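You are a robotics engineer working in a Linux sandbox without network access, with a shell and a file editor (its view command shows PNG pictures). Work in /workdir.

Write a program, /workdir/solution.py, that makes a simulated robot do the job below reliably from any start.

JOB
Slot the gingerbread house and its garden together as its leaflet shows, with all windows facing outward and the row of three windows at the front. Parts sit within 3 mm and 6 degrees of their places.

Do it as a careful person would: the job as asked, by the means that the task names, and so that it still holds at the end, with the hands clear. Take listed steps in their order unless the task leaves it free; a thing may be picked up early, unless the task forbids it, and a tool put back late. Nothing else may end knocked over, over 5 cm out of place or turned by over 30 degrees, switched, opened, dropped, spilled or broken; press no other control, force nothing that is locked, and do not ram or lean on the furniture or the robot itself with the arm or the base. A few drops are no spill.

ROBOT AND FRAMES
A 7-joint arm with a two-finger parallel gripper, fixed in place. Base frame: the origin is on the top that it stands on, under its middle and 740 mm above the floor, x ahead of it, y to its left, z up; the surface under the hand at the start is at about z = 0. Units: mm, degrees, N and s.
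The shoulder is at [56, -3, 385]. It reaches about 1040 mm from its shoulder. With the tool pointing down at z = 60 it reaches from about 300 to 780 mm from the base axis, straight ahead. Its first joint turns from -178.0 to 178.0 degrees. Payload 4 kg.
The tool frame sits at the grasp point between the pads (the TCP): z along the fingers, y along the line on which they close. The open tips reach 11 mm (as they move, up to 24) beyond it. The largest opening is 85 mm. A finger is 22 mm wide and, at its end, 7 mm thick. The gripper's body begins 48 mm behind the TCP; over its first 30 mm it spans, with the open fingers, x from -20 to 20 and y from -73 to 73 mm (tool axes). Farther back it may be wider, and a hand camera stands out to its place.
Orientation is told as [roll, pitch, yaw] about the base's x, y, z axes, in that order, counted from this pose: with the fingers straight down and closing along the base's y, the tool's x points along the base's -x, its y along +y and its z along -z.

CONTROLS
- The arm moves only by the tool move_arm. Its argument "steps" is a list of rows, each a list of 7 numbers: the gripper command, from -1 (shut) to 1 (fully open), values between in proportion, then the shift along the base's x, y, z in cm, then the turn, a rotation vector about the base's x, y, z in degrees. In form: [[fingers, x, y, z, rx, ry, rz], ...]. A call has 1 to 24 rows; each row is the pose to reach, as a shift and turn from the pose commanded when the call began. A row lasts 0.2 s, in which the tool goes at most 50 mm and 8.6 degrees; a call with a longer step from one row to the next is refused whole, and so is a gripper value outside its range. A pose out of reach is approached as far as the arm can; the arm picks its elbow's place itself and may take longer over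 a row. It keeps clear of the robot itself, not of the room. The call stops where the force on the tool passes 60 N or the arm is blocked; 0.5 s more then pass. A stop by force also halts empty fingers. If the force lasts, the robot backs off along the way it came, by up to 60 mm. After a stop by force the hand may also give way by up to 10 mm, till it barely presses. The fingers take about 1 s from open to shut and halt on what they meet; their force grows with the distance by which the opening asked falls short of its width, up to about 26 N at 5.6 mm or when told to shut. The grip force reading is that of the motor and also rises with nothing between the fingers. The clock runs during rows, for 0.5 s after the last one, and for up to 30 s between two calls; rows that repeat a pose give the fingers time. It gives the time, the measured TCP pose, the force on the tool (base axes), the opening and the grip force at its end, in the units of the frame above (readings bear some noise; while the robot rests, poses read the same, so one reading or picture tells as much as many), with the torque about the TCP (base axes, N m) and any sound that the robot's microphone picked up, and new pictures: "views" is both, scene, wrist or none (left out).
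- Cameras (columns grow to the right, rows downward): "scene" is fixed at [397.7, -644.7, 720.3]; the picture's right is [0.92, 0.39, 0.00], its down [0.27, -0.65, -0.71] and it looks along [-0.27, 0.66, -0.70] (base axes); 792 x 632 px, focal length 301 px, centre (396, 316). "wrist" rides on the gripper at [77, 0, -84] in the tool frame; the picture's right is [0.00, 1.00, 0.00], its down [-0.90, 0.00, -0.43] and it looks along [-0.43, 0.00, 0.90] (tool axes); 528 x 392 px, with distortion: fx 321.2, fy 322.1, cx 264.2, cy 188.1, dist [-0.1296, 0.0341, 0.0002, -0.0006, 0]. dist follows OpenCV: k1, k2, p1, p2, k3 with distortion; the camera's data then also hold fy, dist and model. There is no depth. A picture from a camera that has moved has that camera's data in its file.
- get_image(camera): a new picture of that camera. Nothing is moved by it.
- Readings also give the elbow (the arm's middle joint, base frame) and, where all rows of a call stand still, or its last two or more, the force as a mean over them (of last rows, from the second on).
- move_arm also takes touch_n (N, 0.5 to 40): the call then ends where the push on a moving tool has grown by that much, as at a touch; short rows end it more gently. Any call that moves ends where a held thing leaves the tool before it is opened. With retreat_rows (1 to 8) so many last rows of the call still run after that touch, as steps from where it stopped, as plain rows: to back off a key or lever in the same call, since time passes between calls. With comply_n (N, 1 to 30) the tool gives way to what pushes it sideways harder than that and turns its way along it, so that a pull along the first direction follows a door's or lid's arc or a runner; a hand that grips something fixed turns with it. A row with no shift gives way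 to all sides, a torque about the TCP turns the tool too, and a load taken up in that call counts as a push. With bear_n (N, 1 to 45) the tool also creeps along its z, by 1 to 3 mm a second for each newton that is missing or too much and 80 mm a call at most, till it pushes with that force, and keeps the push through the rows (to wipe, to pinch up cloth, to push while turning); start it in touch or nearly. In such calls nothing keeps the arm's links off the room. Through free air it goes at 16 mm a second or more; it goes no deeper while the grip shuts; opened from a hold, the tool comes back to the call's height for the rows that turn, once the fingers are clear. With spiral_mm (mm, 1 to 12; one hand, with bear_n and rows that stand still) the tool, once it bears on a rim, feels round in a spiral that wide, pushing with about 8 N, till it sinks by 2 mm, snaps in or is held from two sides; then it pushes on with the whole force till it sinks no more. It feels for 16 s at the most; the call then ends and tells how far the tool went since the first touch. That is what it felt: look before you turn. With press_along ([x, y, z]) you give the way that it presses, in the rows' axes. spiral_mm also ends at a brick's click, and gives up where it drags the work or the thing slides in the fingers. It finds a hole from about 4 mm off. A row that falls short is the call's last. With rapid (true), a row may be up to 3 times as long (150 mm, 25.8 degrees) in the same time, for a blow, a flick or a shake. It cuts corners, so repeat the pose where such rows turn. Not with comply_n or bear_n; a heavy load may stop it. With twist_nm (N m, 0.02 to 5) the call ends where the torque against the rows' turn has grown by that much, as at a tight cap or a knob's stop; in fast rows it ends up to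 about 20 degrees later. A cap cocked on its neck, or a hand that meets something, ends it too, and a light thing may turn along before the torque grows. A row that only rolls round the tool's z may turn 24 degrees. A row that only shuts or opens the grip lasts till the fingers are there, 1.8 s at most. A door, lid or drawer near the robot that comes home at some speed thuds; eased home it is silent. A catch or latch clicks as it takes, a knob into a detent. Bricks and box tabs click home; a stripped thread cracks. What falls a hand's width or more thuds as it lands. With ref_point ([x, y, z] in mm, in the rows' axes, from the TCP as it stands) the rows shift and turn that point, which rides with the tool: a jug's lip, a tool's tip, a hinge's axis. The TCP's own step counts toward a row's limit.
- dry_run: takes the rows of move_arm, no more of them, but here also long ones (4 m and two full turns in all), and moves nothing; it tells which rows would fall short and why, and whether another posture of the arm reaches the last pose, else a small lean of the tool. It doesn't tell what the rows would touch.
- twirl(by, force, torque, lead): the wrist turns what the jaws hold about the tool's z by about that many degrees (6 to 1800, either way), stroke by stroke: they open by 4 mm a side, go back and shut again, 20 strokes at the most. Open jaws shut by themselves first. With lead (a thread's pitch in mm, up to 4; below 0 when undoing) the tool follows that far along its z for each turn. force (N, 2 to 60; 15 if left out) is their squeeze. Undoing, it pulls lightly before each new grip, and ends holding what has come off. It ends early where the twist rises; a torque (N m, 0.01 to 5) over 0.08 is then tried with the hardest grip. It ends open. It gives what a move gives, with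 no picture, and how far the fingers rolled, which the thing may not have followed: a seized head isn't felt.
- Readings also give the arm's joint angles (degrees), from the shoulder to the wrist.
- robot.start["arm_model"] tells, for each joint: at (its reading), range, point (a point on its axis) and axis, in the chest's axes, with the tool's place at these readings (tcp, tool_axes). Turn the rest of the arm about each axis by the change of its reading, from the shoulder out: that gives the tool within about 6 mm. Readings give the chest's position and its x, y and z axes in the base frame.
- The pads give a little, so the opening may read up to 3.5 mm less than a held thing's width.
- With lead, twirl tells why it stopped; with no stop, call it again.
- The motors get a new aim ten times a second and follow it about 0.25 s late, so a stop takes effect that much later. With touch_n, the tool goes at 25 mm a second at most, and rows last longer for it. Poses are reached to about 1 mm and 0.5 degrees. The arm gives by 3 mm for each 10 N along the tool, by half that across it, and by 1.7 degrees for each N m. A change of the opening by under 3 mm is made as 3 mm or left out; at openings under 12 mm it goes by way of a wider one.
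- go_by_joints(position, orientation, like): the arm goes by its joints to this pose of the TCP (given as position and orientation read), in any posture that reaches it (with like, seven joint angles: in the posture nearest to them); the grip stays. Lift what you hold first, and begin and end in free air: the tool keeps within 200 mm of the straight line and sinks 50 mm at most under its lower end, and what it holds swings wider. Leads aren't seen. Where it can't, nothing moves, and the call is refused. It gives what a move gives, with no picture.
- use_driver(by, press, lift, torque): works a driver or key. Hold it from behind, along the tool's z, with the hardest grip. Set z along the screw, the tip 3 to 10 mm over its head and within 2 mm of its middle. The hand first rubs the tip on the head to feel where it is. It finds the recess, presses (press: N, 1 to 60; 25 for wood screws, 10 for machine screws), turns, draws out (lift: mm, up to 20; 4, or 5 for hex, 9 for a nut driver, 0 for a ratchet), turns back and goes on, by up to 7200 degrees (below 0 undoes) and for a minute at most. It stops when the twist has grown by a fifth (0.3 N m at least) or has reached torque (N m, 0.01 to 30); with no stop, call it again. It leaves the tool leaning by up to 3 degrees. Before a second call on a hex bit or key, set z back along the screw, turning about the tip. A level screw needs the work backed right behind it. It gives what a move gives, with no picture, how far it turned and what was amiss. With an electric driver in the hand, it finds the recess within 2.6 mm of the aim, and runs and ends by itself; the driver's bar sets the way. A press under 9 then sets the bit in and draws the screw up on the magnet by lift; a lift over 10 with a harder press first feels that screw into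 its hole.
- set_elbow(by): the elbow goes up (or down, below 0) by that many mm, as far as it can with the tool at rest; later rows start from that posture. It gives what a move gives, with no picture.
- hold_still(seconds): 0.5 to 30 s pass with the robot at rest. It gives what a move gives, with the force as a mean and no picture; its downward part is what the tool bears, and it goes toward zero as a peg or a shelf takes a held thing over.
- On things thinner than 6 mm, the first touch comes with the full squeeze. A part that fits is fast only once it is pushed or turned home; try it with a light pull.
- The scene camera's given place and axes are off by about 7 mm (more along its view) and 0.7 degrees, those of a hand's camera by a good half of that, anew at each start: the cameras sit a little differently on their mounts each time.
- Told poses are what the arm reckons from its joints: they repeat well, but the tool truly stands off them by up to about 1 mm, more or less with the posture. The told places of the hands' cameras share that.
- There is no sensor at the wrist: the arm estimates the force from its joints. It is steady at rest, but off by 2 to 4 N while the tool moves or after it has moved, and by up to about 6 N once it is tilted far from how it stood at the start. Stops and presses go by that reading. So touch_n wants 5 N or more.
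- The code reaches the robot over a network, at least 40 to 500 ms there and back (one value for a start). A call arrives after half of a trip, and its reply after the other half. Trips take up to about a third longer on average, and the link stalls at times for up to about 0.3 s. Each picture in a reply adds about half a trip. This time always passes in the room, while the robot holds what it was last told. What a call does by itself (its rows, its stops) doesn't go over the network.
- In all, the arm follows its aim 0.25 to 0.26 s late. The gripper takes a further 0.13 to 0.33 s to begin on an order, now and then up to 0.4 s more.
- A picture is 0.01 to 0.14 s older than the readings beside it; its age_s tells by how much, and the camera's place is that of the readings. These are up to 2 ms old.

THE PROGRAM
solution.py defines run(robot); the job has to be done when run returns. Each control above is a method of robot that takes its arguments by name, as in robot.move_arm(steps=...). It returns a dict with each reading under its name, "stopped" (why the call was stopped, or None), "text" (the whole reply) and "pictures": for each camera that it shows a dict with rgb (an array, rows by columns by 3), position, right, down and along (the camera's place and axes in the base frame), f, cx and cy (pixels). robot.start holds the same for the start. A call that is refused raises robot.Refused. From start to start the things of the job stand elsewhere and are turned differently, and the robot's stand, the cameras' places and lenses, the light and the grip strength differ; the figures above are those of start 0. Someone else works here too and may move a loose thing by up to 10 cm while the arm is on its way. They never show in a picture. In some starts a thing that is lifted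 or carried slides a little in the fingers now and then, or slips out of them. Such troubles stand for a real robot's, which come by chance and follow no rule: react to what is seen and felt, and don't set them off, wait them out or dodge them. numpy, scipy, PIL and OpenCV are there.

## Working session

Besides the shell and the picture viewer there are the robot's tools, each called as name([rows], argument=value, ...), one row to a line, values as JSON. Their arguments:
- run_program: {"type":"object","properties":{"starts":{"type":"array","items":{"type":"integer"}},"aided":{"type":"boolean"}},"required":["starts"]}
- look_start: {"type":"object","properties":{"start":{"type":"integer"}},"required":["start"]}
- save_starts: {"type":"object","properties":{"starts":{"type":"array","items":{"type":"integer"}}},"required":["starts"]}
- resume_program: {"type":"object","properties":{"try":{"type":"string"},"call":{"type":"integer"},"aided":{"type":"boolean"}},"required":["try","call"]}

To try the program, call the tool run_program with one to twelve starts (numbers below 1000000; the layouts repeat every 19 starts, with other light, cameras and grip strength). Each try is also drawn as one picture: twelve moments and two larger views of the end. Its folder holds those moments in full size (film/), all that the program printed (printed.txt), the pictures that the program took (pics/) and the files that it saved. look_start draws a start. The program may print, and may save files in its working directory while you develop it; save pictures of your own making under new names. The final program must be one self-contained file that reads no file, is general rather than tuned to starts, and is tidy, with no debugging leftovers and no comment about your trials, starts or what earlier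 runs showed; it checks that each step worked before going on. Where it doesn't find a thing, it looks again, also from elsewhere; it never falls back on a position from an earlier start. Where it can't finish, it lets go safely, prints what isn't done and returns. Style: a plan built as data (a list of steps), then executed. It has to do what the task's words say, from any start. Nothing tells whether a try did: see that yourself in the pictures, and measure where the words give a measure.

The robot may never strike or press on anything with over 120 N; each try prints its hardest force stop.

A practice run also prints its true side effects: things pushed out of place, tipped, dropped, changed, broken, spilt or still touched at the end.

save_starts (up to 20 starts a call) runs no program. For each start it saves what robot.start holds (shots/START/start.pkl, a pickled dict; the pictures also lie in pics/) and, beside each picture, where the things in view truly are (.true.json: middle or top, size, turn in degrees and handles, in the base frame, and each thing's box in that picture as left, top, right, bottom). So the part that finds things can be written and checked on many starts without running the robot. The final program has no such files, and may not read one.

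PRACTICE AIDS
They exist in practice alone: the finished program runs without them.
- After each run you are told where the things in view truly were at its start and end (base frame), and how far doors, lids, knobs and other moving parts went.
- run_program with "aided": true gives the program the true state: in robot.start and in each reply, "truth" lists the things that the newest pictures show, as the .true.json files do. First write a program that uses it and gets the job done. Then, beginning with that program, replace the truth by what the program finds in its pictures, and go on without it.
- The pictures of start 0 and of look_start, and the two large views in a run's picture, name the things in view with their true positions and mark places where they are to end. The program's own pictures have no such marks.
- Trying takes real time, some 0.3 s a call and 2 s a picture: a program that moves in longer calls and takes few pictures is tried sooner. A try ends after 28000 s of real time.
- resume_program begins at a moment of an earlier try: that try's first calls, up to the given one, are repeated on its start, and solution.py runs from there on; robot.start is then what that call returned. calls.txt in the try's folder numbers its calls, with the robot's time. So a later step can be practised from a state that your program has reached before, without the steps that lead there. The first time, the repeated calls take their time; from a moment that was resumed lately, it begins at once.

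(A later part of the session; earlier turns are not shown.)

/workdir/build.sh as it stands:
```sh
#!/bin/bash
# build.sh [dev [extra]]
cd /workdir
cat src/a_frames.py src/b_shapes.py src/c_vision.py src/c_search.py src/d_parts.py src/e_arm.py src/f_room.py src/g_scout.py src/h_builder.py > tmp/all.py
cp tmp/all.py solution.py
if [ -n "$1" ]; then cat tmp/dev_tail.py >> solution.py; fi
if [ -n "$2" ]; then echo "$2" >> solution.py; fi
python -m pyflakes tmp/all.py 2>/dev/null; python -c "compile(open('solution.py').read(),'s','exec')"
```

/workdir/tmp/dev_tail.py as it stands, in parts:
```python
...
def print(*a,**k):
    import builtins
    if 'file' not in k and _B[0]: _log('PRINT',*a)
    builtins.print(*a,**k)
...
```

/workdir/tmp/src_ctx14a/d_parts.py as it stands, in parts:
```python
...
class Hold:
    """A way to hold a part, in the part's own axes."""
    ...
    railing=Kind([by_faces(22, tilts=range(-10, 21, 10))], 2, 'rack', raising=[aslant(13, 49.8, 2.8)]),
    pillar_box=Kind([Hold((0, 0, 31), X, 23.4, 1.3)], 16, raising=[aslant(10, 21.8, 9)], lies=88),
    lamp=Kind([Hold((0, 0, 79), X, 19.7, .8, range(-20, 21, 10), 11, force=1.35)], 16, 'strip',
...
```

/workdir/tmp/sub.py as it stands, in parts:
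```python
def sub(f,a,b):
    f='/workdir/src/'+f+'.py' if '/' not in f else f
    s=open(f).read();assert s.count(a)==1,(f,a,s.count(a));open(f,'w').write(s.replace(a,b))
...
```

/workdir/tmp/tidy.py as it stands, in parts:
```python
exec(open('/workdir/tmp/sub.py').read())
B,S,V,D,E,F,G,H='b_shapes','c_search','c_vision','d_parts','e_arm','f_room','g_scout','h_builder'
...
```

View /workdir/tmp/sh.png

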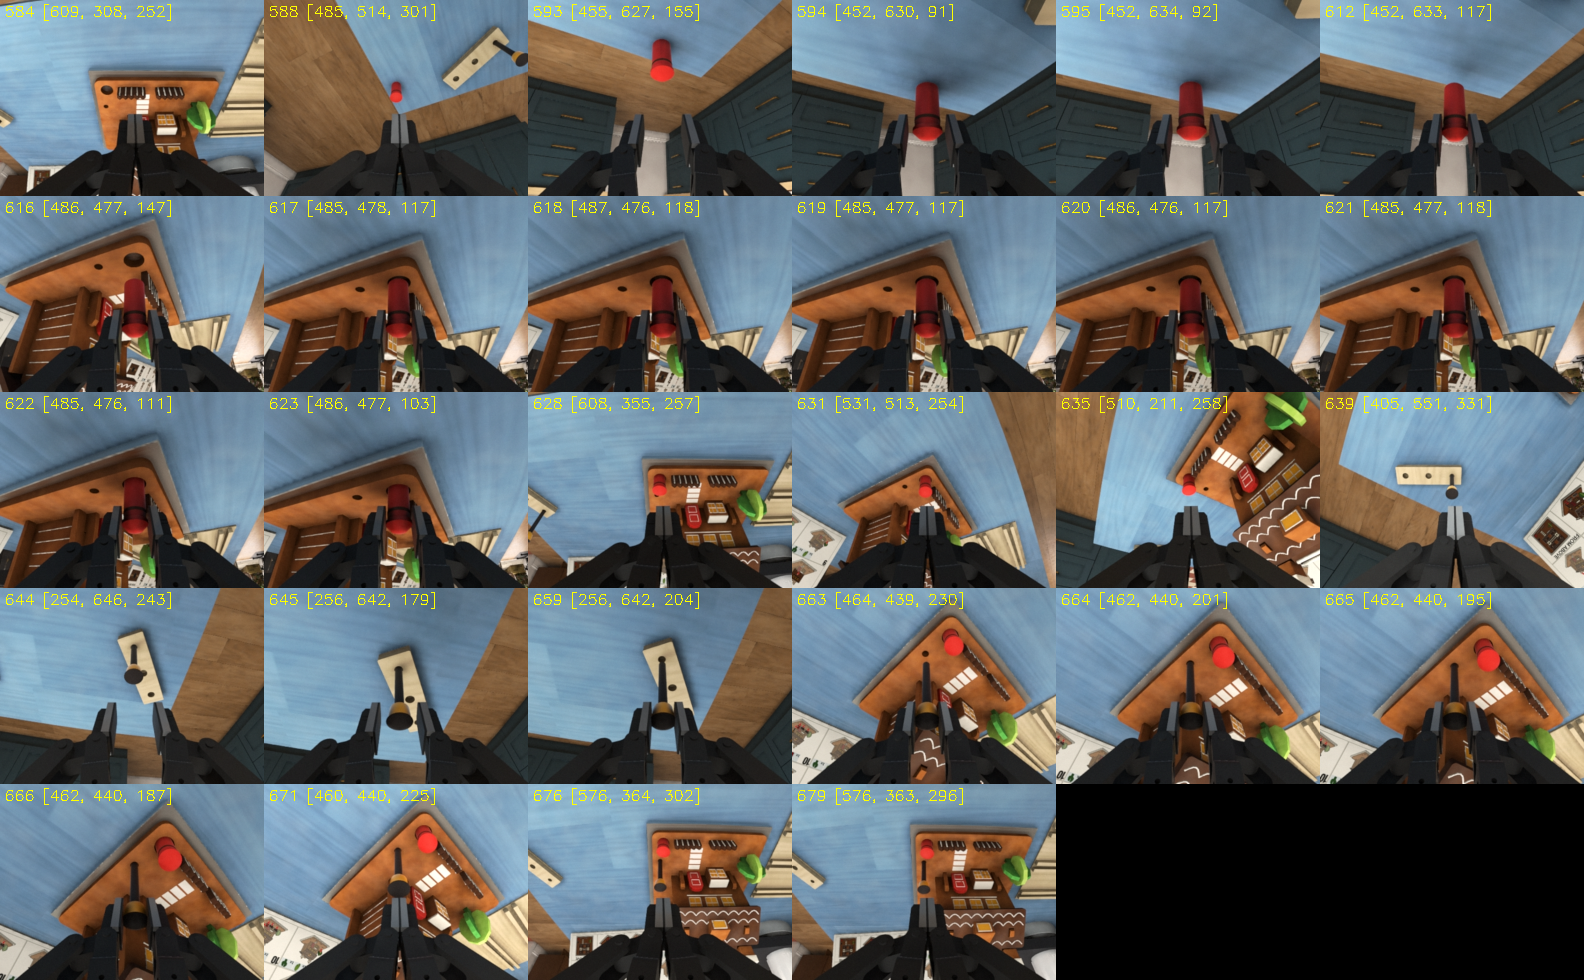

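```bash
cd /workdir && python - <<'E'
import cv2,numpy as np
for n in (595,612):
    im=cv2.imread(f'runs/050_start93/pics/{n}_wrist.png').astype(float);b,g,r=im.transpose(2,0,1)
    m=(r>1.9*g)&(r>1.7*b)&(r>50);m[:,:220]=0;m[:,310:]=0
    print(n,[int(m[y].sum()) for y in range(170,285,10)])
exec(open('tmp/sub.py').read())
sub('src/d_parts.py',"Hold((0, 0, 31), X, 23.4, 1.3)","Hold((0, 0, 31), X, 24.5, .8, play=7)")
E
grep -n "pillar_box=" src/d_parts.py; cat src/g_scout.py
```

```text
595 [38, 43, 43, 45, 46, 48, 9, 43, 44, 61, 49, 12]
612 [28, 40, 41, 41, 42, 43, 21, 28, 27, 49, 50, 26]
64:    pillar_box=Kind([Hold((0, 0, 31), X, 24.5, .8, play=7)], 16, raising=[aslant(10, 21.8, 9)], lies=88),
# ---------------------------------------------------------------- looking round

def camera_pose(target, distance, bearing, dip):
    """A camera that looks at a point, along this bearing and so far below the level."""
    return shift(target) @ turn(bearing * Z) @ turn(dip * Y) @ frame((0, 0, 0), Y, X) @ shift(-distance * Z)


LEANING = 4.5       # a thing that is tilted by more than this leans on something

# Poses in which a large thing looks much the same, told from its own.
RIVALS = dict(base=[turn(yaw * Z) for yaw in range(0, 360, 90)],
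              rack=[turn(yaw * Z) @ shift(aside * Y) for yaw in range(0, 360, 90) for aside in (0, -18, 18)],
              leaflet=[shift(along * X) for along in range(-125, 126, 25)])


def rest_of(kind):
    return shift(RACK_FLOOR * Z) if KINDS[kind].holder else np.eye(4)


def upright(kind, pose):
    """The nearest pose in which a thing of this kind stands as it should."""
    x, y, yaw = place_of(pose)
    return shift(x, y, 0) @ turn(yaw * Z) @ rest_of(kind)


@cache
def finders_for(name):
    """A finder for the thing as it should stand, then one for each way in which it can lie and be stood up again."""
    kind, shape = KINDS[name], SHAPES[name]
    finders = [Finder(shape, rest_of(name), RACK_TOP * bool(kind.holder), not kind.holder)]
    for hold, way in product(kind.raising, (1, -1) if kind.likeness == 1 else (1,)):
        tilted = turn(way * kind.lies * hold.across)
        lowest = apply(tilted, shape.point)[:, 2].min()
        finders.append(Finder(shape, shift(*-apply(tilted, shape.middle)[:2], -lowest) @ tilted))
    return finders


def slots_in(holder_kind, pose):
    return np.array([place_of(pose @ slot) for slot in SLOTS[holder_kind]])


class Scout:
    """Carries the hand's camera about, and keeps the room up to date."""

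    def __init__(self, robot):
        self.arm = Arm(robot)
        self.room = Room(self.arm.linkage)
        self.mount, self.casts = told_mount(robot.start), []
        self.base = self.held = self.hold = self.grasp = None

    def move(self, poses, **options):
        if not (self.arm.follow(poses, **options) or self.arm.follow(poses, **options)):
            raise Trouble(f"the arm didn't get there ({self.arm.reply['stopped']})")

    def travel(self, goal):
        """Go up, swing over and come down to a pose. An arm that is stopped backs off and tries again."""
        arm = self.arm
        for _ in range(3):
            first, last = self.room.way_over(arm.aim, goal, arm.opening, self.held, self.grasp)
            if arm.follow([first], speed=.7) and arm.swing(last) and arm.follow([goal], speed=.7, hold=1, look=True):
                return
            self.check_grip()
            away = 50 * unit(arm.aim[:2, 3] - MAST) * (arm.aim[2, 3] > Room.TALLEST)
            arm.follow([shift(*away, 40) @ arm.aim], speed=.3)
        raise Trouble("the arm doesn't get through")

    def check_grip(self):
        """Feel whether the part is still in the fingers."""
        part = self.held
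        if part and not self.arm.grips(.5):
            part.pose, part.lost = upright(part.kind, self.arm.pose @ inv(self.grasp)), True
            self.let_go()
            self.arm.rise()
            raise Trouble('it has slipped out of the fingers')

    def let_go(self):
        self.arm.follow([], hold=4, opening=self.hold.opening)
        self.held = self.grasp = None

    def view(self):
        if 'wrist' not in self.arm.reply.get('pictures', ()):
            self.arm.follow([], hold=1, look=True)
        return View(self.arm.reply, self.mount, np.median(self.casts or [1], 0))

    def look_at(self, target, distance, bearings=range(0, 360, 90), dip=65):
        """Take a picture of a point, along one of these bearings as nearly as the arm and the room allow."""
        linkage, options = self.arm.linkage, []
        now = linkage.posture(self.arm.aim)
        for bearing, aside, steeper, farther in product(bearings, range(-60, 61, 20), (0, -10, 10, 20), (0, 50, 100)):
            camera = camera_pose(target, distance + farther, bearing + aside, dip + steeper)
            tool = camera @ inv(self.mount)
            cost = (aside / 25) ** 2 + (steeper / 8) ** 2 + (farther / 40) ** 2 + linkage.strain(tool)
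            options.append((cost + abs(linkage.posture(tool) - now).max() / 100, camera))
        for cost, camera in sorted(options, key=lambda option: option[0]):
            tool = camera @ inv(self.mount)
            sight = np.linspace(camera[:3, 3], target, 12)[:-3]
            if (cost < np.inf and tool[2, 3] > 150 and not self.room.blocks(sight)
                    and self.room.gaps([tool], self.arm.opening, 30, self.held, self.grasp).min() >= 30):
                with suppress(Trouble):
                    self.travel(tool)
                break
        return self.view()

    def look_down(self, azimuth, radius):
        """A picture from right above. The table in it tells the camera's colour cast."""
        view = self.look_at(apply(turn(azimuth * Z), radius * X), 490, [azimuth + 180], 90)
        table = view.free & (view.maps[COLOUR_INDEX['table']] > 127)
        if table.mean() > .1:
            cast = np.median(self.arm.reply['pictures']['wrist']['rgb'][table, :3], 0) / TABLE_RGB
            self.casts.append(cast / cast[1])
        return self.view()

    def survey(self):
        """Find the base, learn how the camera sits on the hand, and find everything else."""
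        self.move([shift(max(0, Room.TALLEST + 80 - self.arm.aim[2, 3]) * Z) @ self.arm.aim], opening=0, hold=2)
        self.find_base()
        views = self.look_round()
        self.calibrate(views)
        self.find_leaflets(views)
        self.room.floor = 0
        wanted = ['rack', 'strip'] + [step.kind for step in PLAN]
        for kind in sorted(wanted, key=lambda kind: -SHAPES[kind].radius - 1000 * (kind in SLOTS)):
            pose = self.identify(kind, views)
            if pose is None:
                views += self.look_round(18)
                pose = self.identify(kind, views)
            if pose is None:
                raise Missing(kind)
            self.room.things.append(Thing(kind, pose, self.holder_of(kind)))

    def find_base(self):
        """Look about till the base shows, and make sure of it from right above."""
        first = heading(self.arm.aim[:3, 3])
        for radius, aside in product((430, 650), (40, 0, -40, 80, -80, 120, -120)):
            glimpses = self.search('base', [self.look_down(min(first + aside, 90), radius)])
            if glimpses and glimpses[0].quality > .2:
                pose = glimpses[0].pose
                views = [self.look_down(heading(pose[:3, 3]), norm(pose[:3, 3]))]
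                again = fit(views, SHAPES['base'], pose, (9, 9, 9, 2, 2, 2), spans=(8, 4, 2))
                found = max([again] + self.search('base', views), key=lambda found: found.quality)
                if found.quality > .5 and found.count > 250:
                    self.base = Thing('base', upright('base', found.pose))
                    self.room.things.append(self.base)
                    return
        raise Missing('base')

    def look_round(self, aside=0):
        """Pictures of the table around the base: from above, and at a slant from all sides."""
        azimuth, front = heading(self.base.pose[:3, 3]) + aside, heading(self.base.pose[:3, 1]) + aside
        views = [self.look_down(turned, 420) for turned in np.linspace(min(azimuth + 60, 92), azimuth - 80, 5)]
        views += [self.look_down(turned, 690) for turned in np.linspace(azimuth - 50, min(azimuth + 54, 108), 5)]
        views += [self.look_at(apply(self.base.pose, (x, 90, 90)), 480, [front + turned], 52)
                  for x, turned in ((220, 0), (-330, 0), (-380, 45))]
        return views + [self.look_at(self.base.middle, 490, [azimuth + turned], dip)
                        for turned, dip in ((130, 56), (80, 90), (30, 58), (-30, 90), (-90, 56))]

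    def calibrate(self, views):
        """Correct the camera's place on the hand, so that all pictures show the base in one place on the table."""
        for spans in ((20, 10, 4), (4, 2)):
            fits = [fit([view], self.base.shape, self.base.pose, (9, 9, 9, 2, 2, 2), spans=spans) for view in views]
            sightings = [(view.tool, inv(view.camera) @ found.pose,
                          inv(np.linalg.cholesky(found.spread + np.diag((.3, .3, .3, .1, .1, .06)) ** 2)))
                         for view, found in zip(views, fits) if found.quality > .5 and found.count > 200]

            def misses(change):
                base, mount = self.base.pose @ motion(change[6:]), self.mount @ motion(change[:6])
                apart = [weight @ six_of(inv(base) @ tool @ mount @ seen) for tool, seen, weight in sightings]
                return np.concatenate(apart + [change[:6] / (6, 6, 6, 1, 1, 1), base[2, [0, 1, 3]] / (.003, .003, .7)])

            change = least_squares(misses, np.zeros(12), loss='soft_l1', f_scale=2).x
            self.mount = self.mount @ motion(change[:6])
            self.base.pose = upright('base', self.base.pose @ motion(change[6:]))
            for view in views:
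                view.camera = view.tool @ self.mount

    def find_leaflets(self, views):
        """This kit's leaflet and its neighbour's stand in the arm's way."""
        for _ in range(5):
            known = self.room.all('leaflet')
            fits = [found for found in self.search('leaflet', views)
                    if found.quality > .58 and all(norm((found.pose - other.pose)[:3, 3]) > 420 for other in known)]
            if fits:
                self.room.things.append(Thing('leaflet', max(fits, key=lambda found: found.quality).pose))
            if fits and known:
                return

    def holder_of(self, kind):
        return next(iter(self.room.all(KINDS[kind].holder)), None)

    def settle(self, kind, pose, views, *without, doubt=8, prior=None):
        """Fit a thing that stands about there to the pictures that show it best."""
        shape, points = SHAPES[kind], apply(pose, SHAPES[kind].spot[:40])
        views = sorted(views, key=lambda view: -view.shows(view.project(points)).mean()
                       / norm(view.camera[:3, 3] - points[0]))[:None if kind == 'leaflet' else 4]
        leans = angle(pose[:3, 2], Z) > LEANING
        spread = (doubt, doubt, *((.35, 3 if leans else .4, .2) if KINDS[kind].holds else (1, .3, .3)), max(doubt, 2))
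        if has_fallen(pose):
            spread = about(inv(pose) @ shift(apply(pose, shape.middle)), (doubt, doubt, .35, .5, .5, max(doubt, 2)))
        found = fit(views, shape, pose if leans else upright(kind, pose), spread, self.room.scene(*without),
                    (6, 3, 2) if shape.radius < 150 else (20, 10, 4, 3), prior)
        if KINDS[kind].holder == 'rack' and angle(found.pose[:3, 2], Z) < LEANING:
            # A plate can't rest at a slight lean, so only the place of its top is kept.
            top, lean = shift(shape.high[2] * Z), 90 - angle(found.pose[:3, 1], Z)
            found.pose = found.pose @ top @ turn(-lean * X) @ inv(top)
        return found

    def search(self, kind, views, *without):
        """Fits for a thing of this kind that isn't known yet, the likeliest first. A lost one may be lying."""
        finders = finders_for(kind)[:None if without else 1]
        rated = [entry for finder in finders for entry in self.sightings(kind, finder, views, *without)]
        return [found for _, found in sorted(rated, key=lambda entry: -entry[0])]

    def sightings(self, kind, finder, views, *without):
        """Fits for a thing that rests in the finder's way, each with how promising it is."""
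        holder = None if finder.on_table else self.holder_of(kind)

        def allowed(spots):
            return self.room.vacant(spots, holder, *without) & (norm(spots) < 1000)

        if holder:
            places = slots_in(holder.kind, holder.pose)
            poses = finder.best(views, places[allowed(places[:, :2])], 6, .2)
        else:
            places = np.concatenate([finder.guesses(view, allowed) for view in views])
            poses = finder.best(views, places, 12 if KINDS[kind].holds else 4)
        if kind == 'leaflet':
            rough = [self.settle(kind, pose, views) for pose in poses]
            poses = [found.pose for found in sorted(rough, key=lambda found: -found.quality)]
        if kind in RIVALS:
            poses = [pose @ rival for pose in poses[:2] for rival in RIVALS[kind]]
        contents = [finders_for(name)[0] for name in KINDS if KINDS[name].holder == kind]
        for pose in poses:
            found = self.settle(kind, pose, views, *without)
            place = place_of(found.pose @ inv(finder.rest))[None]
            filled = [other.likeness(views, slots_in(kind, found.pose)).max() for other in contents]
            if allowed(place[:, :2])[0]:
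                yield (found.quality + .1) * finder.likeness(views, place)[0] * np.mean(filled or 1) ** 3, found

    def identify(self, kind, views, *without):
        """The pose of a thing of this kind, or None. What isn't plain from the pictures gets a closer look."""
        doubtful = []
        for found in self.search(kind, views, *without):
            if found.quality > (.2 if kind == 'rack' else .58):
                return found.pose
            if found.quality > .2 and len(doubtful) < 4:
                view = self.look_at(apply(found.pose, SHAPES[kind].middle), 280 + SHAPES[kind].radius)
                doubtful.append(self.settle(kind, found.pose, [view], *without))
                if doubtful[-1].quality > .55:
                    break
        found = max(doubtful, key=lambda found: found.quality, default=Fit(None))
        return found.pose if found.quality > .42 else None

    def track(self, thing, view, doubt=8, prior=None):
        """Bring a thing's pose up to date from a picture. Returns whether it is where it was."""
        if thing.holder is self.base:
            spread = (.7, 1, .7, 1, .5, 1)
            found = fit([view], thing.shape, thing.pose, spread, self.room.scene(thing), (6, 3, 2), prior)
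        else:
            found = self.settle(thing.kind, thing.pose, [view], thing, doubt=doubt, prior=prior)
            anew = prior is None and not has_fallen(thing.pose)
            if anew and found.quality < .5 and KINDS[thing.kind].holder == 'rack':
                foot = upright(thing.kind, thing.pose) @ shift(.7 * Z)
                leaning = [self.settle(thing.kind, foot @ turn(lean * X), [view], thing) for lean in (-9, 9)]
                found = max(found, *leaning, key=lambda other: other.quality + .2 * (other is found))
            if anew and KINDS[thing.kind].squarish:
                turned = self.settle(thing.kind, found.pose @ turn(90 * Z), [view], thing)
                found = max(found, turned, key=lambda other: other.quality)
        if found.quality > .4:
            self.room.move(thing, found.pose)
        return found.quality > .4

    def relocate(self, thing, views):
        """Search the pictures for a thing that has been moved. Returns whether it was found."""
        pose = self.identify(thing.kind, views, thing, *self.room.riders(thing))
        if pose is not None:
            self.room.move(thing, pose)
            thing.holder, thing.lost = None if has_fallen(pose) else self.holder_of(thing.kind), False
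        return pose is not None

    def find_again(self, thing):
        """Look for a thing that isn't where it was: first nearby, then all over the table."""
        views, first = [], heading(thing.middle) + 180
        thing.holder, thing.lost = self.holder_of(thing.kind), True
        for turned in (0, 100, 200):
            views.append(self.look_at(thing.middle, 350 + thing.shape.radius, [first + turned], 75))
            if self.relocate(thing, views):
                return
        for aside in (0, 18):
            views += self.look_round(aside)
            if thing.holder:
                self.relocate(thing.holder, views)
            if self.relocate(thing, views):
                return
        raise Missing(thing.kind)
```

```bash
cd /workdir && ./build.sh dev "
_sv=Builder.survey
def _short(s): _sv(s);PLAN[:]=PLAN[-2:]
Builder.survey=_short" && tail -4 solution.py && python -c "import ast;ast.parse(open('solution.py').read())"
```

```text
_sv=Builder.survey
def _short(s): _sv(s);PLAN[:]=PLAN[-2:]
Builder.survey=_short
```

run_program(starts=[93,82,84,85,86,87,89,90,91,92], aided=true)

```text
start 93: the program ran to its end; ended at 339 s after 147 calls; force stops 0; side effects: none; picture: runs/051_start93/film.png
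truly, at the start (base frame, mm): gingerbread base middle [336.0, 281.0, 12.0], turned 86.0 degrees; gingerbread gable middle [248.0, -113.0, 95.0], turned 86.0 degrees; gingerbread gable middle [259.0, 43.0, 95.0], turned 86.0 degrees; gingerbread front wall middle [343.0, -121.0, 60.0], turned 86.0 degrees; gingerbread back wall middle [354.0, 39.0, 60.0], turned 86.0 degrees; gingerbread roof middle [403.0, 526.0, 14.0], turned -97.0 degrees; chimney stack middle [544.0, 240.0, 15.0], turned 134.0 degrees; wafer chimney pot middle [213.0, 703.0, 15.0], turned -31.0 degrees; biscuit railing middle [506.0, -152.0, 24.0], turned 86.0 degrees; gingerbread roof middle [203.0, 521.0, 14.0], turned -103.0 degrees; chimney stack middle [316.0, 573.0, 15.0], turned -179.0 degrees; wafer chimney pot middle [293.0, 451.0, 15.0], turned -122.0 degrees; biscuit railing middle [513.0, -52.0, 24.0], turned 86.0 degrees; iced biscuit door middle [520.0, 47.0, 39.0], turned 86.0 degrees; gingerbread bay window middle [550.0, 476.0, 28.0], turned 125.0 degrees; tree trunk biscuit middle [435.0, -102.0, 43.0], turned 86.0 degrees
truly, at the end (base frame, mm): gingerbread base middle [336.0, 281.0, 12.0], turned 86.0 degrees; gingerbread gable middle [248.0, -113.0, 95.0], turned 86.0 degrees; gingerbread gable middle [259.0, 43.0, 95.0], turned 86.0 degrees; gingerbread front wall middle [343.0, -121.0, 60.0], turned 86.0 degrees; gingerbread back wall middle [354.0, 39.0, 60.0], turned 86.0 degrees; gingerbread roof middle [403.0, 526.0, 14.0], turned -97.0 degrees; chimney stack middle [544.0, 240.0, 15.0], turned 134.0 degrees; wafer chimney pot middle [213.0, 703.0, 15.0], turned -31.0 degrees; biscuit railing middle [506.0, -152.0, 24.0], turned 86.0 degrees; gingerbread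 roof middle [203.0, 521.0, 14.0], turned -103.0 degrees; chimney stack middle [316.0, 573.0, 15.0], turned -179.0 degrees; wafer chimney pot middle [293.0, 451.0, 15.0], turned -122.0 degrees; biscuit railing middle [513.0, -52.0, 24.0], turned 86.0 degrees; iced biscuit door middle [520.0, 47.0, 39.0], turned 86.0 degrees; gingerbread bay window middle [550.0, 476.0, 28.0], turned 125.0 degrees; tree trunk biscuit middle [435.0, -102.0, 43.0], turned 86.0 degrees
placed 2 calls 147 pics 42 sim 338.7 real 622 cpu 72

start 82: the program ran to its end; ended at 299 s after 144 calls; force stops 0; side effects: none; picture: runs/051_start82/film.png
truly, at the start (base frame, mm): gingerbread base middle [469.0, -59.0, 12.0], turned 38.0 degrees; gingerbread gable middle [73.0, -275.0, 95.0], turned 46.0 degrees; gingerbread gable middle [182.0, -163.0, 95.0], turned 46.0 degrees; gingerbread front wall middle [140.0, -342.0, 60.0], turned 46.0 degrees; gingerbread back wall middle [251.0, -227.0, 60.0], turned 46.0 degrees; gingerbread roof middle [672.0, 137.0, 14.0], turned 41.0 degrees; chimney stack middle [587.0, -193.0, 15.0], turned 115.0 degrees; wafer chimney pot middle [590.0, 372.0, 15.0], turned -40.0 degrees; biscuit railing middle [245.0, -471.0, 24.0], turned 46.0 degrees; gingerbread roof middle [555.0, 221.0, 14.0], turned 38.0 degrees; chimney stack middle [720.0, 70.0, 15.0], turned 66.0 degrees; wafer chimney pot middle [811.0, 31.0, 15.0], turned -172.0 degrees; biscuit railing middle [315.0, -399.0, 24.0], turned 46.0 degrees; iced biscuit door middle [384.0, -327.0, 39.0], turned 46.0 degrees; gingerbread bay window middle [812.0, 231.0, 28.0], turned 176.0 degrees; tree trunk biscuit middle [222.0, -387.0, 43.0], turned 46.0 degrees
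truly, at the end (base frame, mm): gingerbread base middle [469.0, -59.0, 12.0], turned 38.0 degrees; gingerbread gable middle [73.0, -275.0, 95.0], turned 46.0 degrees; gingerbread gable middle [182.0, -163.0, 95.0], turned 46.0 degrees; gingerbread front wall middle [140.0, -342.0, 60.0], turned 46.0 degrees; gingerbread back wall middle [251.0, -227.0, 60.0], turned 46.0 degrees; gingerbread roof middle [672.0, 137.0, 14.0], turned 41.0 degrees; chimney stack middle [587.0, -193.0, 15.0], turned 115.0 degrees; wafer chimney pot middle [590.0, 372.0, 15.0], turned -40.0 degrees; biscuit railing middle [245.0, -471.0, 24.0], turned 46.0 degrees; gingerbread roof middle [555.0, 221.0, 14.0], turned 38.0 degrees; chimney stack middle [720.0, 70.0, 15.0], turned 66.0 degrees; wafer chimney pot middle [811.0, 31.0, 15.0], turned -172.0 degrees; biscuit railing middle [315.0, -399.0, 24.0], turned 46.0 degrees; iced biscuit door middle [384.0, -327.0, 39.0], turned 46.0 degrees; gingerbread bay window middle [812.0, 231.0, 28.0], turned 176.0 degrees; tree trunk biscuit middle [222.0, -387.0, 43.0], turned 46.0 degrees
placed 2 calls 144 pics 43 sim 299.4 real 590 cpu 73

start 84: the program ran to its end; ended at 341 s after 154 calls; force stops 0; side effects: none; picture: runs/051_start84/film.png
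truly, at the start (base frame, mm): gingerbread base middle [323.0, 290.0, 12.0], turned 82.0 degrees; gingerbread gable middle [283.0, -146.0, 95.0], turned 93.0 degrees; gingerbread gable middle [276.0, 10.0, 95.0], turned 93.0 degrees; gingerbread front wall middle [378.0, -143.0, 60.0], turned 93.0 degrees; gingerbread back wall middle [370.0, 17.0, 60.0], turned 93.0 degrees; gingerbread roof middle [428.0, 563.0, 14.0], turned -176.0 degrees; chimney stack middle [546.0, 250.0, 15.0], turned 33.0 degrees; wafer chimney pot middle [358.0, 463.0, 15.0], turned -4.0 degrees; biscuit railing middle [544.0, -156.0, 24.0], turned 93.0 degrees; gingerbread roof middle [236.0, 551.0, 14.0], turned 73.0 degrees; chimney stack middle [548.0, 471.0, 15.0], turned -171.0 degrees; wafer chimney pot middle [556.0, 591.0, 15.0], turned 154.0 degrees; biscuit railing middle [539.0, -56.0, 24.0], turned 93.0 degrees; iced biscuit door middle [534.0, 44.0, 39.0], turned 93.0 degrees; gingerbread bay window middle [399.0, 674.0, 28.0], turned -34.0 degrees; tree trunk biscuit middle [467.0, -114.0, 43.0], turned 93.0 degrees
truly, at the end (base frame, mm): gingerbread base middle [323.0, 290.0, 12.0], turned 82.0 degrees; gingerbread gable middle [283.0, -146.0, 95.0], turned 93.0 degrees; gingerbread gable middle [276.0, 10.0, 95.0], turned 93.0 degrees; gingerbread front wall middle [378.0, -143.0, 60.0], turned 93.0 degrees; gingerbread back wall middle [370.0, 17.0, 60.0], turned 93.0 degrees; gingerbread roof middle [428.0, 563.0, 14.0], turned -176.0 degrees; chimney stack middle [546.0, 250.0, 15.0], turned 33.0 degrees; wafer chimney pot middle [358.0, 463.0, 15.0], turned -4.0 degrees; biscuit railing middle [544.0, -156.0, 24.0], turned 93.0 degrees; gingerbread roof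 middle [236.0, 551.0, 14.0], turned 73.0 degrees; chimney stack middle [548.0, 471.0, 15.0], turned -171.0 degrees; wafer chimney pot middle [556.0, 591.0, 15.0], turned 154.0 degrees; biscuit railing middle [539.0, -56.0, 24.0], turned 93.0 degrees; iced biscuit door middle [534.0, 44.0, 39.0], turned 93.0 degrees; gingerbread bay window middle [399.0, 674.0, 28.0], turned -34.0 degrees; tree trunk biscuit middle [467.0, -114.0, 43.0], turned 93.0 degrees
placed 2 calls 154 pics 47 sim 340.6 real 633 cpu 71

start 85: the program ran to its end; ended at 318 s after 138 calls; force stops 0; side effects: none; picture: runs/051_start85/film.png
truly, at the start (base frame, mm): gingerbread base middle [381.0, 266.0, 12.0], turned 90.0 degrees; gingerbread gable middle [282.0, -146.0, 95.0], turned 95.0 degrees; gingerbread gable middle [270.0, 10.0, 95.0], turned 95.0 degrees; gingerbread front wall middle [377.0, -140.0, 60.0], turned 95.0 degrees; gingerbread back wall middle [364.0, 19.0, 60.0], turned 95.0 degrees; gingerbread roof middle [357.0, 559.0, 14.0], turned 85.0 degrees; chimney stack middle [542.0, 375.0, 15.0], turned -96.0 degrees; wafer chimney pot middle [470.0, 483.0, 15.0], turned 75.0 degrees; biscuit railing middle [543.0, -147.0, 24.0], turned 95.0 degrees; gingerbread roof middle [209.0, 571.0, 14.0], turned 98.0 degrees; chimney stack middle [545.0, 254.0, 15.0], turned 55.0 degrees; wafer chimney pot middle [212.0, 396.0, 15.0], turned 44.0 degrees; biscuit railing middle [535.0, -48.0, 24.0], turned 95.0 degrees; iced biscuit door middle [527.0, 52.0, 39.0], turned 95.0 degrees; gingerbread bay window middle [442.0, 613.0, 28.0], turned -107.0 degrees; tree trunk biscuit middle [465.0, -108.0, 43.0], turned 95.0 degrees
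truly, at the end (base frame, mm): gingerbread base middle [381.0, 266.0, 12.0], turned 90.0 degrees; gingerbread gable middle [282.0, -146.0, 95.0], turned 95.0 degrees; gingerbread gable middle [270.0, 10.0, 95.0], turned 95.0 degrees; gingerbread front wall middle [377.0, -140.0, 60.0], turned 95.0 degrees; gingerbread back wall middle [364.0, 19.0, 60.0], turned 95.0 degrees; gingerbread roof middle [357.0, 559.0, 14.0], turned 85.0 degrees; chimney stack middle [542.0, 375.0, 15.0], turned -96.0 degrees; wafer chimney pot middle [470.0, 483.0, 15.0], turned 75.0 degrees; biscuit railing middle [543.0, -147.0, 24.0], turned 95.0 degrees; gingerbread roof middle [209.0, 571.0, 14.0], turned 98.0 degrees; chimney stack middle [545.0, 254.0, 15.0], turned 55.0 degrees; wafer chimney pot middle [212.0, 396.0, 15.0], turned 44.0 degrees; biscuit railing middle [535.0, -48.0, 24.0], turned 95.0 degrees; iced biscuit door middle [527.0, 52.0, 39.0], turned 95.0 degrees; gingerbread bay window middle [442.0, 613.0, 28.0], turned -107.0 degrees; tree trunk biscuit middle [465.0, -108.0, 43.0], turned 95.0 degrees
placed 2 calls 138 pics 41 sim 317.5 real 602 cpu 73

start 86: the program ran to its end; ended at 326 s after 147 calls; force stops 0; side effects: none; picture: runs/051_start86/film.png
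truly, at the start (base frame, mm): gingerbread base middle [398.0, 271.0, 12.0], turned 98.0 degrees; gingerbread gable middle [257.0, -132.0, 95.0], turned 86.0 degrees; gingerbread gable middle [269.0, 23.0, 95.0], turned 86.0 degrees; gingerbread front wall middle [351.0, -141.0, 60.0], turned 86.0 degrees; gingerbread back wall middle [363.0, 18.0, 60.0], turned 86.0 degrees; gingerbread roof middle [480.0, 620.0, 14.0], turned -94.0 degrees; chimney stack middle [542.0, 471.0, 15.0], turned 65.0 degrees; wafer chimney pot middle [511.0, 737.0, 15.0], turned -79.0 degrees; biscuit railing middle [514.0, -174.0, 24.0], turned 86.0 degrees; gingerbread roof middle [241.0, 551.0, 14.0], turned 94.0 degrees; chimney stack middle [570.0, 683.0, 15.0], turned -96.0 degrees; wafer chimney pot middle [558.0, 598.0, 15.0], turned -38.0 degrees; biscuit railing middle [522.0, -74.0, 24.0], turned 86.0 degrees; iced biscuit door middle [530.0, 25.0, 39.0], turned 86.0 degrees; gingerbread bay window middle [404.0, 500.0, 28.0], turned 114.0 degrees; tree trunk biscuit middle [443.0, -123.0, 43.0], turned 86.0 degrees
truly, at the end (base frame, mm): gingerbread base middle [398.0, 271.0, 12.0], turned 98.0 degrees; gingerbread gable middle [257.0, -132.0, 95.0], turned 86.0 degrees; gingerbread gable middle [269.0, 23.0, 95.0], turned 86.0 degrees; gingerbread front wall middle [351.0, -141.0, 60.0], turned 86.0 degrees; gingerbread back wall middle [363.0, 18.0, 60.0], turned 86.0 degrees; gingerbread roof middle [480.0, 620.0, 14.0], turned -94.0 degrees; chimney stack middle [542.0, 471.0, 15.0], turned 65.0 degrees; wafer chimney pot middle [511.0, 737.0, 15.0], turned -79.0 degrees; biscuit railing middle [514.0, -174.0, 24.0], turned 86.0 degrees; gingerbread roof middle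 [241.0, 551.0, 14.0], turned 94.0 degrees; chimney stack middle [570.0, 683.0, 15.0], turned -96.0 degrees; wafer chimney pot middle [558.0, 598.0, 15.0], turned -38.0 degrees; biscuit railing middle [522.0, -74.0, 24.0], turned 86.0 degrees; iced biscuit door middle [530.0, 25.0, 39.0], turned 86.0 degrees; gingerbread bay window middle [404.0, 500.0, 28.0], turned 114.0 degrees; tree trunk biscuit middle [443.0, -123.0, 43.0], turned 86.0 degrees
placed 2 calls 147 pics 42 sim 325.9 real 570 cpu 70

start 87: the program ran to its end; ended at 341 s after 147 calls; force stops 0; side effects: none; picture: runs/051_start87/film.png
truly, at the start (base frame, mm): gingerbread base middle [400.0, -132.0, 12.0], turned 52.0 degrees; gingerbread gable middle [-5.0, -341.0, 95.0], turned 42.0 degrees; gingerbread gable middle [111.0, -236.0, 95.0], turned 42.0 degrees; gingerbread front wall middle [58.0, -412.0, 60.0], turned 42.0 degrees; gingerbread back wall middle [176.0, -304.0, 60.0], turned 42.0 degrees; gingerbread roof middle [624.0, 15.0, 14.0], turned -35.0 degrees; chimney stack middle [783.0, 66.0, 15.0], turned 31.0 degrees; wafer chimney pot middle [591.0, 329.0, 15.0], turned -174.0 degrees; biscuit railing middle [154.0, -548.0, 24.0], turned 42.0 degrees; gingerbread roof middle [513.0, 127.0, 14.0], turned 55.0 degrees; chimney stack middle [621.0, -162.0, 15.0], turned -106.0 degrees; wafer chimney pot middle [572.0, -217.0, 15.0], turned 134.0 degrees; biscuit railing middle [228.0, -480.0, 24.0], turned 42.0 degrees; iced biscuit door middle [302.0, -413.0, 39.0], turned 42.0 degrees; gingerbread bay window middle [733.0, -49.0, 28.0], turned -143.0 degrees; tree trunk biscuit middle [137.0, -462.0, 43.0], turned 42.0 degrees
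truly, at the end (base frame, mm): gingerbread base middle [400.0, -132.0, 12.0], turned 52.0 degrees; gingerbread gable middle [-5.0, -341.0, 95.0], turned 42.0 degrees; gingerbread gable middle [111.0, -236.0, 95.0], turned 42.0 degrees; gingerbread front wall middle [58.0, -412.0, 60.0], turned 42.0 degrees; gingerbread back wall middle [176.0, -304.0, 60.0], turned 42.0 degrees; gingerbread roof middle [624.0, 15.0, 14.0], turned -35.0 degrees; chimney stack middle [783.0, 66.0, 15.0], turned 31.0 degrees; wafer chimney pot middle [591.0, 329.0, 15.0], turned -174.0 degrees; biscuit railing middle [154.0, -548.0, 24.0], turned 42.0 degrees; gingerbread roof middle [513.0, 127.0, 14.0], turned 55.0 degrees; chimney stack middle [621.0, -162.0, 15.0], turned -106.0 degrees; wafer chimney pot middle [572.0, -217.0, 15.0], turned 134.0 degrees; biscuit railing middle [228.0, -480.0, 24.0], turned 42.0 degrees; iced biscuit door middle [302.0, -413.0, 39.0], turned 42.0 degrees; gingerbread bay window middle [733.0, -49.0, 28.0], turned -143.0 degrees; tree trunk biscuit middle [137.0, -462.0, 43.0], turned 42.0 degrees
placed 2 calls 147 pics 50 sim 340.5 real 616 cpu 70

start 89: the program ran to its end; ended at 331 s after 141 calls; force stops 0; side effects: none; picture: runs/051_start89/film.png
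truly, at the start (base frame, mm): gingerbread base middle [365.0, -127.0, 12.0], turned 37.0 degrees; gingerbread gable middle [-13.0, -335.0, 95.0], turned 40.0 degrees; gingerbread gable middle [106.0, -234.0, 95.0], turned 40.0 degrees; gingerbread front wall middle [47.0, -409.0, 60.0], turned 40.0 degrees; gingerbread back wall middle [169.0, -306.0, 60.0], turned 40.0 degrees; gingerbread roof middle [590.0, 6.0, 14.0], turned 73.0 degrees; chimney stack middle [798.0, 61.0, 15.0], turned 143.0 degrees; wafer chimney pot middle [573.0, 161.0, 15.0], turned -51.0 degrees; biscuit railing middle [138.0, -548.0, 24.0], turned 40.0 degrees; gingerbread roof middle [460.0, 141.0, 14.0], turned 45.0 degrees; chimney stack middle [556.0, -228.0, 15.0], turned 129.0 degrees; wafer chimney pot middle [616.0, 148.0, 15.0], turned -153.0 degrees; biscuit railing middle [214.0, -483.0, 24.0], turned 40.0 degrees; iced biscuit door middle [291.0, -418.0, 39.0], turned 40.0 degrees; gingerbread bay window middle [697.0, -53.0, 28.0], turned -60.0 degrees; tree trunk biscuit middle [124.0, -462.0, 43.0], turned 40.0 degrees
truly, at the end (base frame, mm): gingerbread base middle [365.0, -127.0, 12.0], turned 37.0 degrees; gingerbread gable middle [-13.0, -335.0, 95.0], turned 40.0 degrees; gingerbread gable middle [106.0, -234.0, 95.0], turned 40.0 degrees; gingerbread front wall middle [47.0, -409.0, 60.0], turned 40.0 degrees; gingerbread back wall middle [169.0, -306.0, 60.0], turned 40.0 degrees; gingerbread roof middle [590.0, 6.0, 14.0], turned 73.0 degrees; chimney stack middle [798.0, 61.0, 15.0], turned 143.0 degrees; wafer chimney pot middle [573.0, 161.0, 15.0], turned -51.0 degrees; biscuit railing middle [138.0, -548.0, 24.0], turned 40.0 degrees; gingerbread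 roof middle [460.0, 141.0, 14.0], turned 45.0 degrees; chimney stack middle [556.0, -228.0, 15.0], turned 129.0 degrees; wafer chimney pot middle [616.0, 148.0, 15.0], turned -153.0 degrees; biscuit railing middle [214.0, -483.0, 24.0], turned 40.0 degrees; iced biscuit door middle [291.0, -418.0, 39.0], turned 40.0 degrees; gingerbread bay window middle [697.0, -53.0, 28.0], turned -60.0 degrees; tree trunk biscuit middle [124.0, -462.0, 43.0], turned 40.0 degrees
placed 2 calls 141 pics 45 sim 330.9 real 628 cpu 76

start 90: the program ran to its end; ended at 303 s after 140 calls; force stops 0; side effects: none; picture: runs/051_start90/film.png
truly, at the start (base frame, mm): gingerbread base middle [332.0, 289.0, 12.0], turned 86.0 degrees; gingerbread gable middle [256.0, -133.0, 95.0], turned 83.0 degrees; gingerbread gable middle [275.0, 22.0, 95.0], turned 83.0 degrees; gingerbread front wall middle [350.0, -147.0, 60.0], turned 83.0 degrees; gingerbread back wall middle [369.0, 12.0, 60.0], turned 83.0 degrees; gingerbread roof middle [356.0, 524.0, 14.0], turned 94.0 degrees; chimney stack middle [484.0, 484.0, 15.0], turned 70.0 degrees; wafer chimney pot middle [313.0, 633.0, 15.0], turned 104.0 degrees; biscuit railing middle [511.0, -187.0, 24.0], turned 83.0 degrees; gingerbread roof middle [216.0, 559.0, 14.0], turned 88.0 degrees; chimney stack middle [533.0, 286.0, 15.0], turned 1.0 degrees; biscuit railing middle [523.0, -87.0, 24.0], turned 83.0 degrees; iced biscuit door middle [535.0, 12.0, 39.0], turned 83.0 degrees; gingerbread bay window middle [496.0, 696.0, 28.0], turned 17.0 degrees; tree trunk biscuit middle [442.0, -133.0, 43.0], turned 83.0 degrees; tree crown biscuit middle [455.0, -24.0, 34.0], turned 83.0 degrees
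truly, at the end (base frame, mm): gingerbread base middle [332.0, 289.0, 12.0], turned 86.0 degrees; gingerbread gable middle [256.0, -133.0, 95.0], turned 83.0 degrees; gingerbread gable middle [275.0, 22.0, 95.0], turned 83.0 degrees; gingerbread front wall middle [350.0, -147.0, 60.0], turned 83.0 degrees; gingerbread back wall middle [369.0, 12.0, 60.0], turned 83.0 degrees; gingerbread roof middle [356.0, 524.0, 14.0], turned 94.0 degrees; chimney stack middle [484.0, 484.0, 15.0], turned 70.0 degrees; wafer chimney pot middle [313.0, 633.0, 15.0], turned 104.0 degrees; biscuit railing middle [511.0, -187.0, 24.0], turned 83.0 degrees; gingerbread roof middle [216.0, 559.0, 14.0], turned 88.0 degrees; chimney stack middle [533.0, 286.0, 15.0], turned 1.0 degrees; wafer chimney pot middle [462.0, 625.0, 15.0], turned 105.0 degrees; biscuit railing middle [523.0, -87.0, 24.0], turned 83.0 degrees; iced biscuit door middle [535.0, 12.0, 39.0], turned 83.0 degrees; gingerbread bay window middle [496.0, 696.0, 28.0], turned 17.0 degrees; tree trunk biscuit middle [442.0, -133.0, 43.0], turned 83.0 degrees
placed 2 calls 140 pics 41 sim 302.6 real 602 cpu 72

start 91: the program ran to its end; ended at 283 s after 153 calls; force stops 0; side effects: none; picture: runs/051_start91/film.png
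truly, at the start (base frame, mm): gingerbread base middle [392.0, -131.0, 12.0], turned 45.0 degrees; gingerbread gable middle [23.0, -297.0, 95.0], turned 27.0 degrees; gingerbread gable middle [162.0, -225.0, 95.0], turned 27.0 degrees; gingerbread front wall middle [65.0, -382.0, 60.0], turned 27.0 degrees; gingerbread back wall middle [207.0, -308.0, 60.0], turned 27.0 degrees; gingerbread roof middle [557.0, 50.0, 14.0], turned 45.0 degrees; chimney stack middle [609.0, -79.0, 15.0], turned -56.0 degrees; wafer chimney pot middle [645.0, -129.0, 15.0], turned -21.0 degrees; biscuit railing middle [124.0, -538.0, 24.0], turned 27.0 degrees; gingerbread roof middle [482.0, 122.0, 14.0], turned -130.0 degrees; chimney stack middle [762.0, 34.0, 15.0], turned 93.0 degrees; wafer chimney pot middle [712.0, 77.0, 15.0], turned -146.0 degrees; biscuit railing middle [212.0, -492.0, 24.0], turned 27.0 degrees; iced biscuit door middle [301.0, -446.0, 39.0], turned 27.0 degrees; gingerbread bay window middle [653.0, -23.0, 28.0], turned -40.0 degrees; tree trunk biscuit middle [129.0, -451.0, 43.0], turned 27.0 degrees
truly, at the end (base frame, mm): gingerbread base middle [392.0, -131.0, 12.0], turned 45.0 degrees; gingerbread gable middle [23.0, -297.0, 95.0], turned 27.0 degrees; gingerbread gable middle [162.0, -225.0, 95.0], turned 27.0 degrees; gingerbread front wall middle [65.0, -382.0, 60.0], turned 27.0 degrees; gingerbread back wall middle [207.0, -308.0, 60.0], turned 27.0 degrees; gingerbread roof middle [557.0, 50.0, 14.0], turned 45.0 degrees; chimney stack middle [609.0, -79.0, 15.0], turned -56.0 degrees; wafer chimney pot middle [645.0, -129.0, 15.0], turned -21.0 degrees; biscuit railing middle [124.0, -538.0, 24.0], turned 27.0 degrees; gingerbread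 roof middle [482.0, 122.0, 14.0], turned -130.0 degrees; chimney stack middle [762.0, 34.0, 15.0], turned 93.0 degrees; wafer chimney pot middle [712.0, 77.0, 15.0], turned -146.0 degrees; biscuit railing middle [212.0, -492.0, 24.0], turned 27.0 degrees; iced biscuit door middle [301.0, -446.0, 39.0], turned 27.0 degrees; gingerbread bay window middle [653.0, -23.0, 28.0], turned -40.0 degrees; tree trunk biscuit middle [129.0, -451.0, 43.0], turned 27.0 degrees
placed 2 calls 153 pics 41 sim 282.9 real 533 cpu 71

start 92: the program ran to its end; ended at 320 s after 147 calls; force stops 0; side effects: none; picture: runs/051_start92/film.png
truly, at the start (base frame, mm): gingerbread base middle [468.0, -78.0, 12.0], turned 44.0 degrees; gingerbread gable middle [73.0, -286.0, 95.0], turned 47.0 degrees; gingerbread gable middle [180.0, -172.0, 95.0], turned 47.0 degrees; gingerbread front wall middle [142.0, -352.0, 60.0], turned 47.0 degrees; gingerbread back wall middle [251.0, -235.0, 60.0], turned 47.0 degrees; gingerbread roof middle [544.0, 137.0, 14.0], turned -40.0 degrees; chimney stack middle [606.0, -173.0, 15.0], turned -48.0 degrees; wafer chimney pot middle [658.0, -137.0, 15.0], turned -106.0 degrees; biscuit railing middle [249.0, -479.0, 24.0], turned 47.0 degrees; gingerbread roof middle [701.0, 158.0, 14.0], turned -44.0 degrees; chimney stack middle [879.0, 140.0, 15.0], turned -40.0 degrees; wafer chimney pot middle [637.0, 329.0, 15.0], turned 174.0 degrees; biscuit railing middle [317.0, -406.0, 24.0], turned 47.0 degrees; iced biscuit door middle [385.0, -333.0, 39.0], turned 47.0 degrees; gingerbread bay window middle [771.0, 284.0, 28.0], turned -13.0 degrees; tree trunk biscuit middle [225.0, -395.0, 43.0], turned 47.0 degrees
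truly, at the end (base frame, mm): gingerbread base middle [468.0, -78.0, 12.0], turned 44.0 degrees; gingerbread gable middle [73.0, -286.0, 95.0], turned 47.0 degrees; gingerbread gable middle [180.0, -172.0, 95.0], turned 47.0 degrees; gingerbread front wall middle [142.0, -352.0, 60.0], turned 47.0 degrees; gingerbread back wall middle [251.0, -235.0, 60.0], turned 47.0 degrees; gingerbread roof middle [544.0, 137.0, 14.0], turned -40.0 degrees; chimney stack middle [606.0, -173.0, 15.0], turned -48.0 degrees; wafer chimney pot middle [658.0, -137.0, 15.0], turned -106.0 degrees; biscuit railing middle [249.0, -479.0, 24.0], turned 47.0 degrees; gingerbread roof middle [701.0, 158.0, 14.0], turned -44.0 degrees; chimney stack middle [879.0, 140.0, 15.0], turned -40.0 degrees; wafer chimney pot middle [637.0, 329.0, 15.0], turned 174.0 degrees; biscuit railing middle [317.0, -406.0, 24.0], turned 47.0 degrees; iced biscuit door middle [385.0, -333.0, 39.0], turned 47.0 degrees; gingerbread bay window middle [771.0, 284.0, 28.0], turned -13.0 degrees; tree trunk biscuit middle [225.0, -395.0, 43.0], turned 47.0 degrees
placed 2 calls 147 pics 46 sim 319.8 real 609 cpu 70
```

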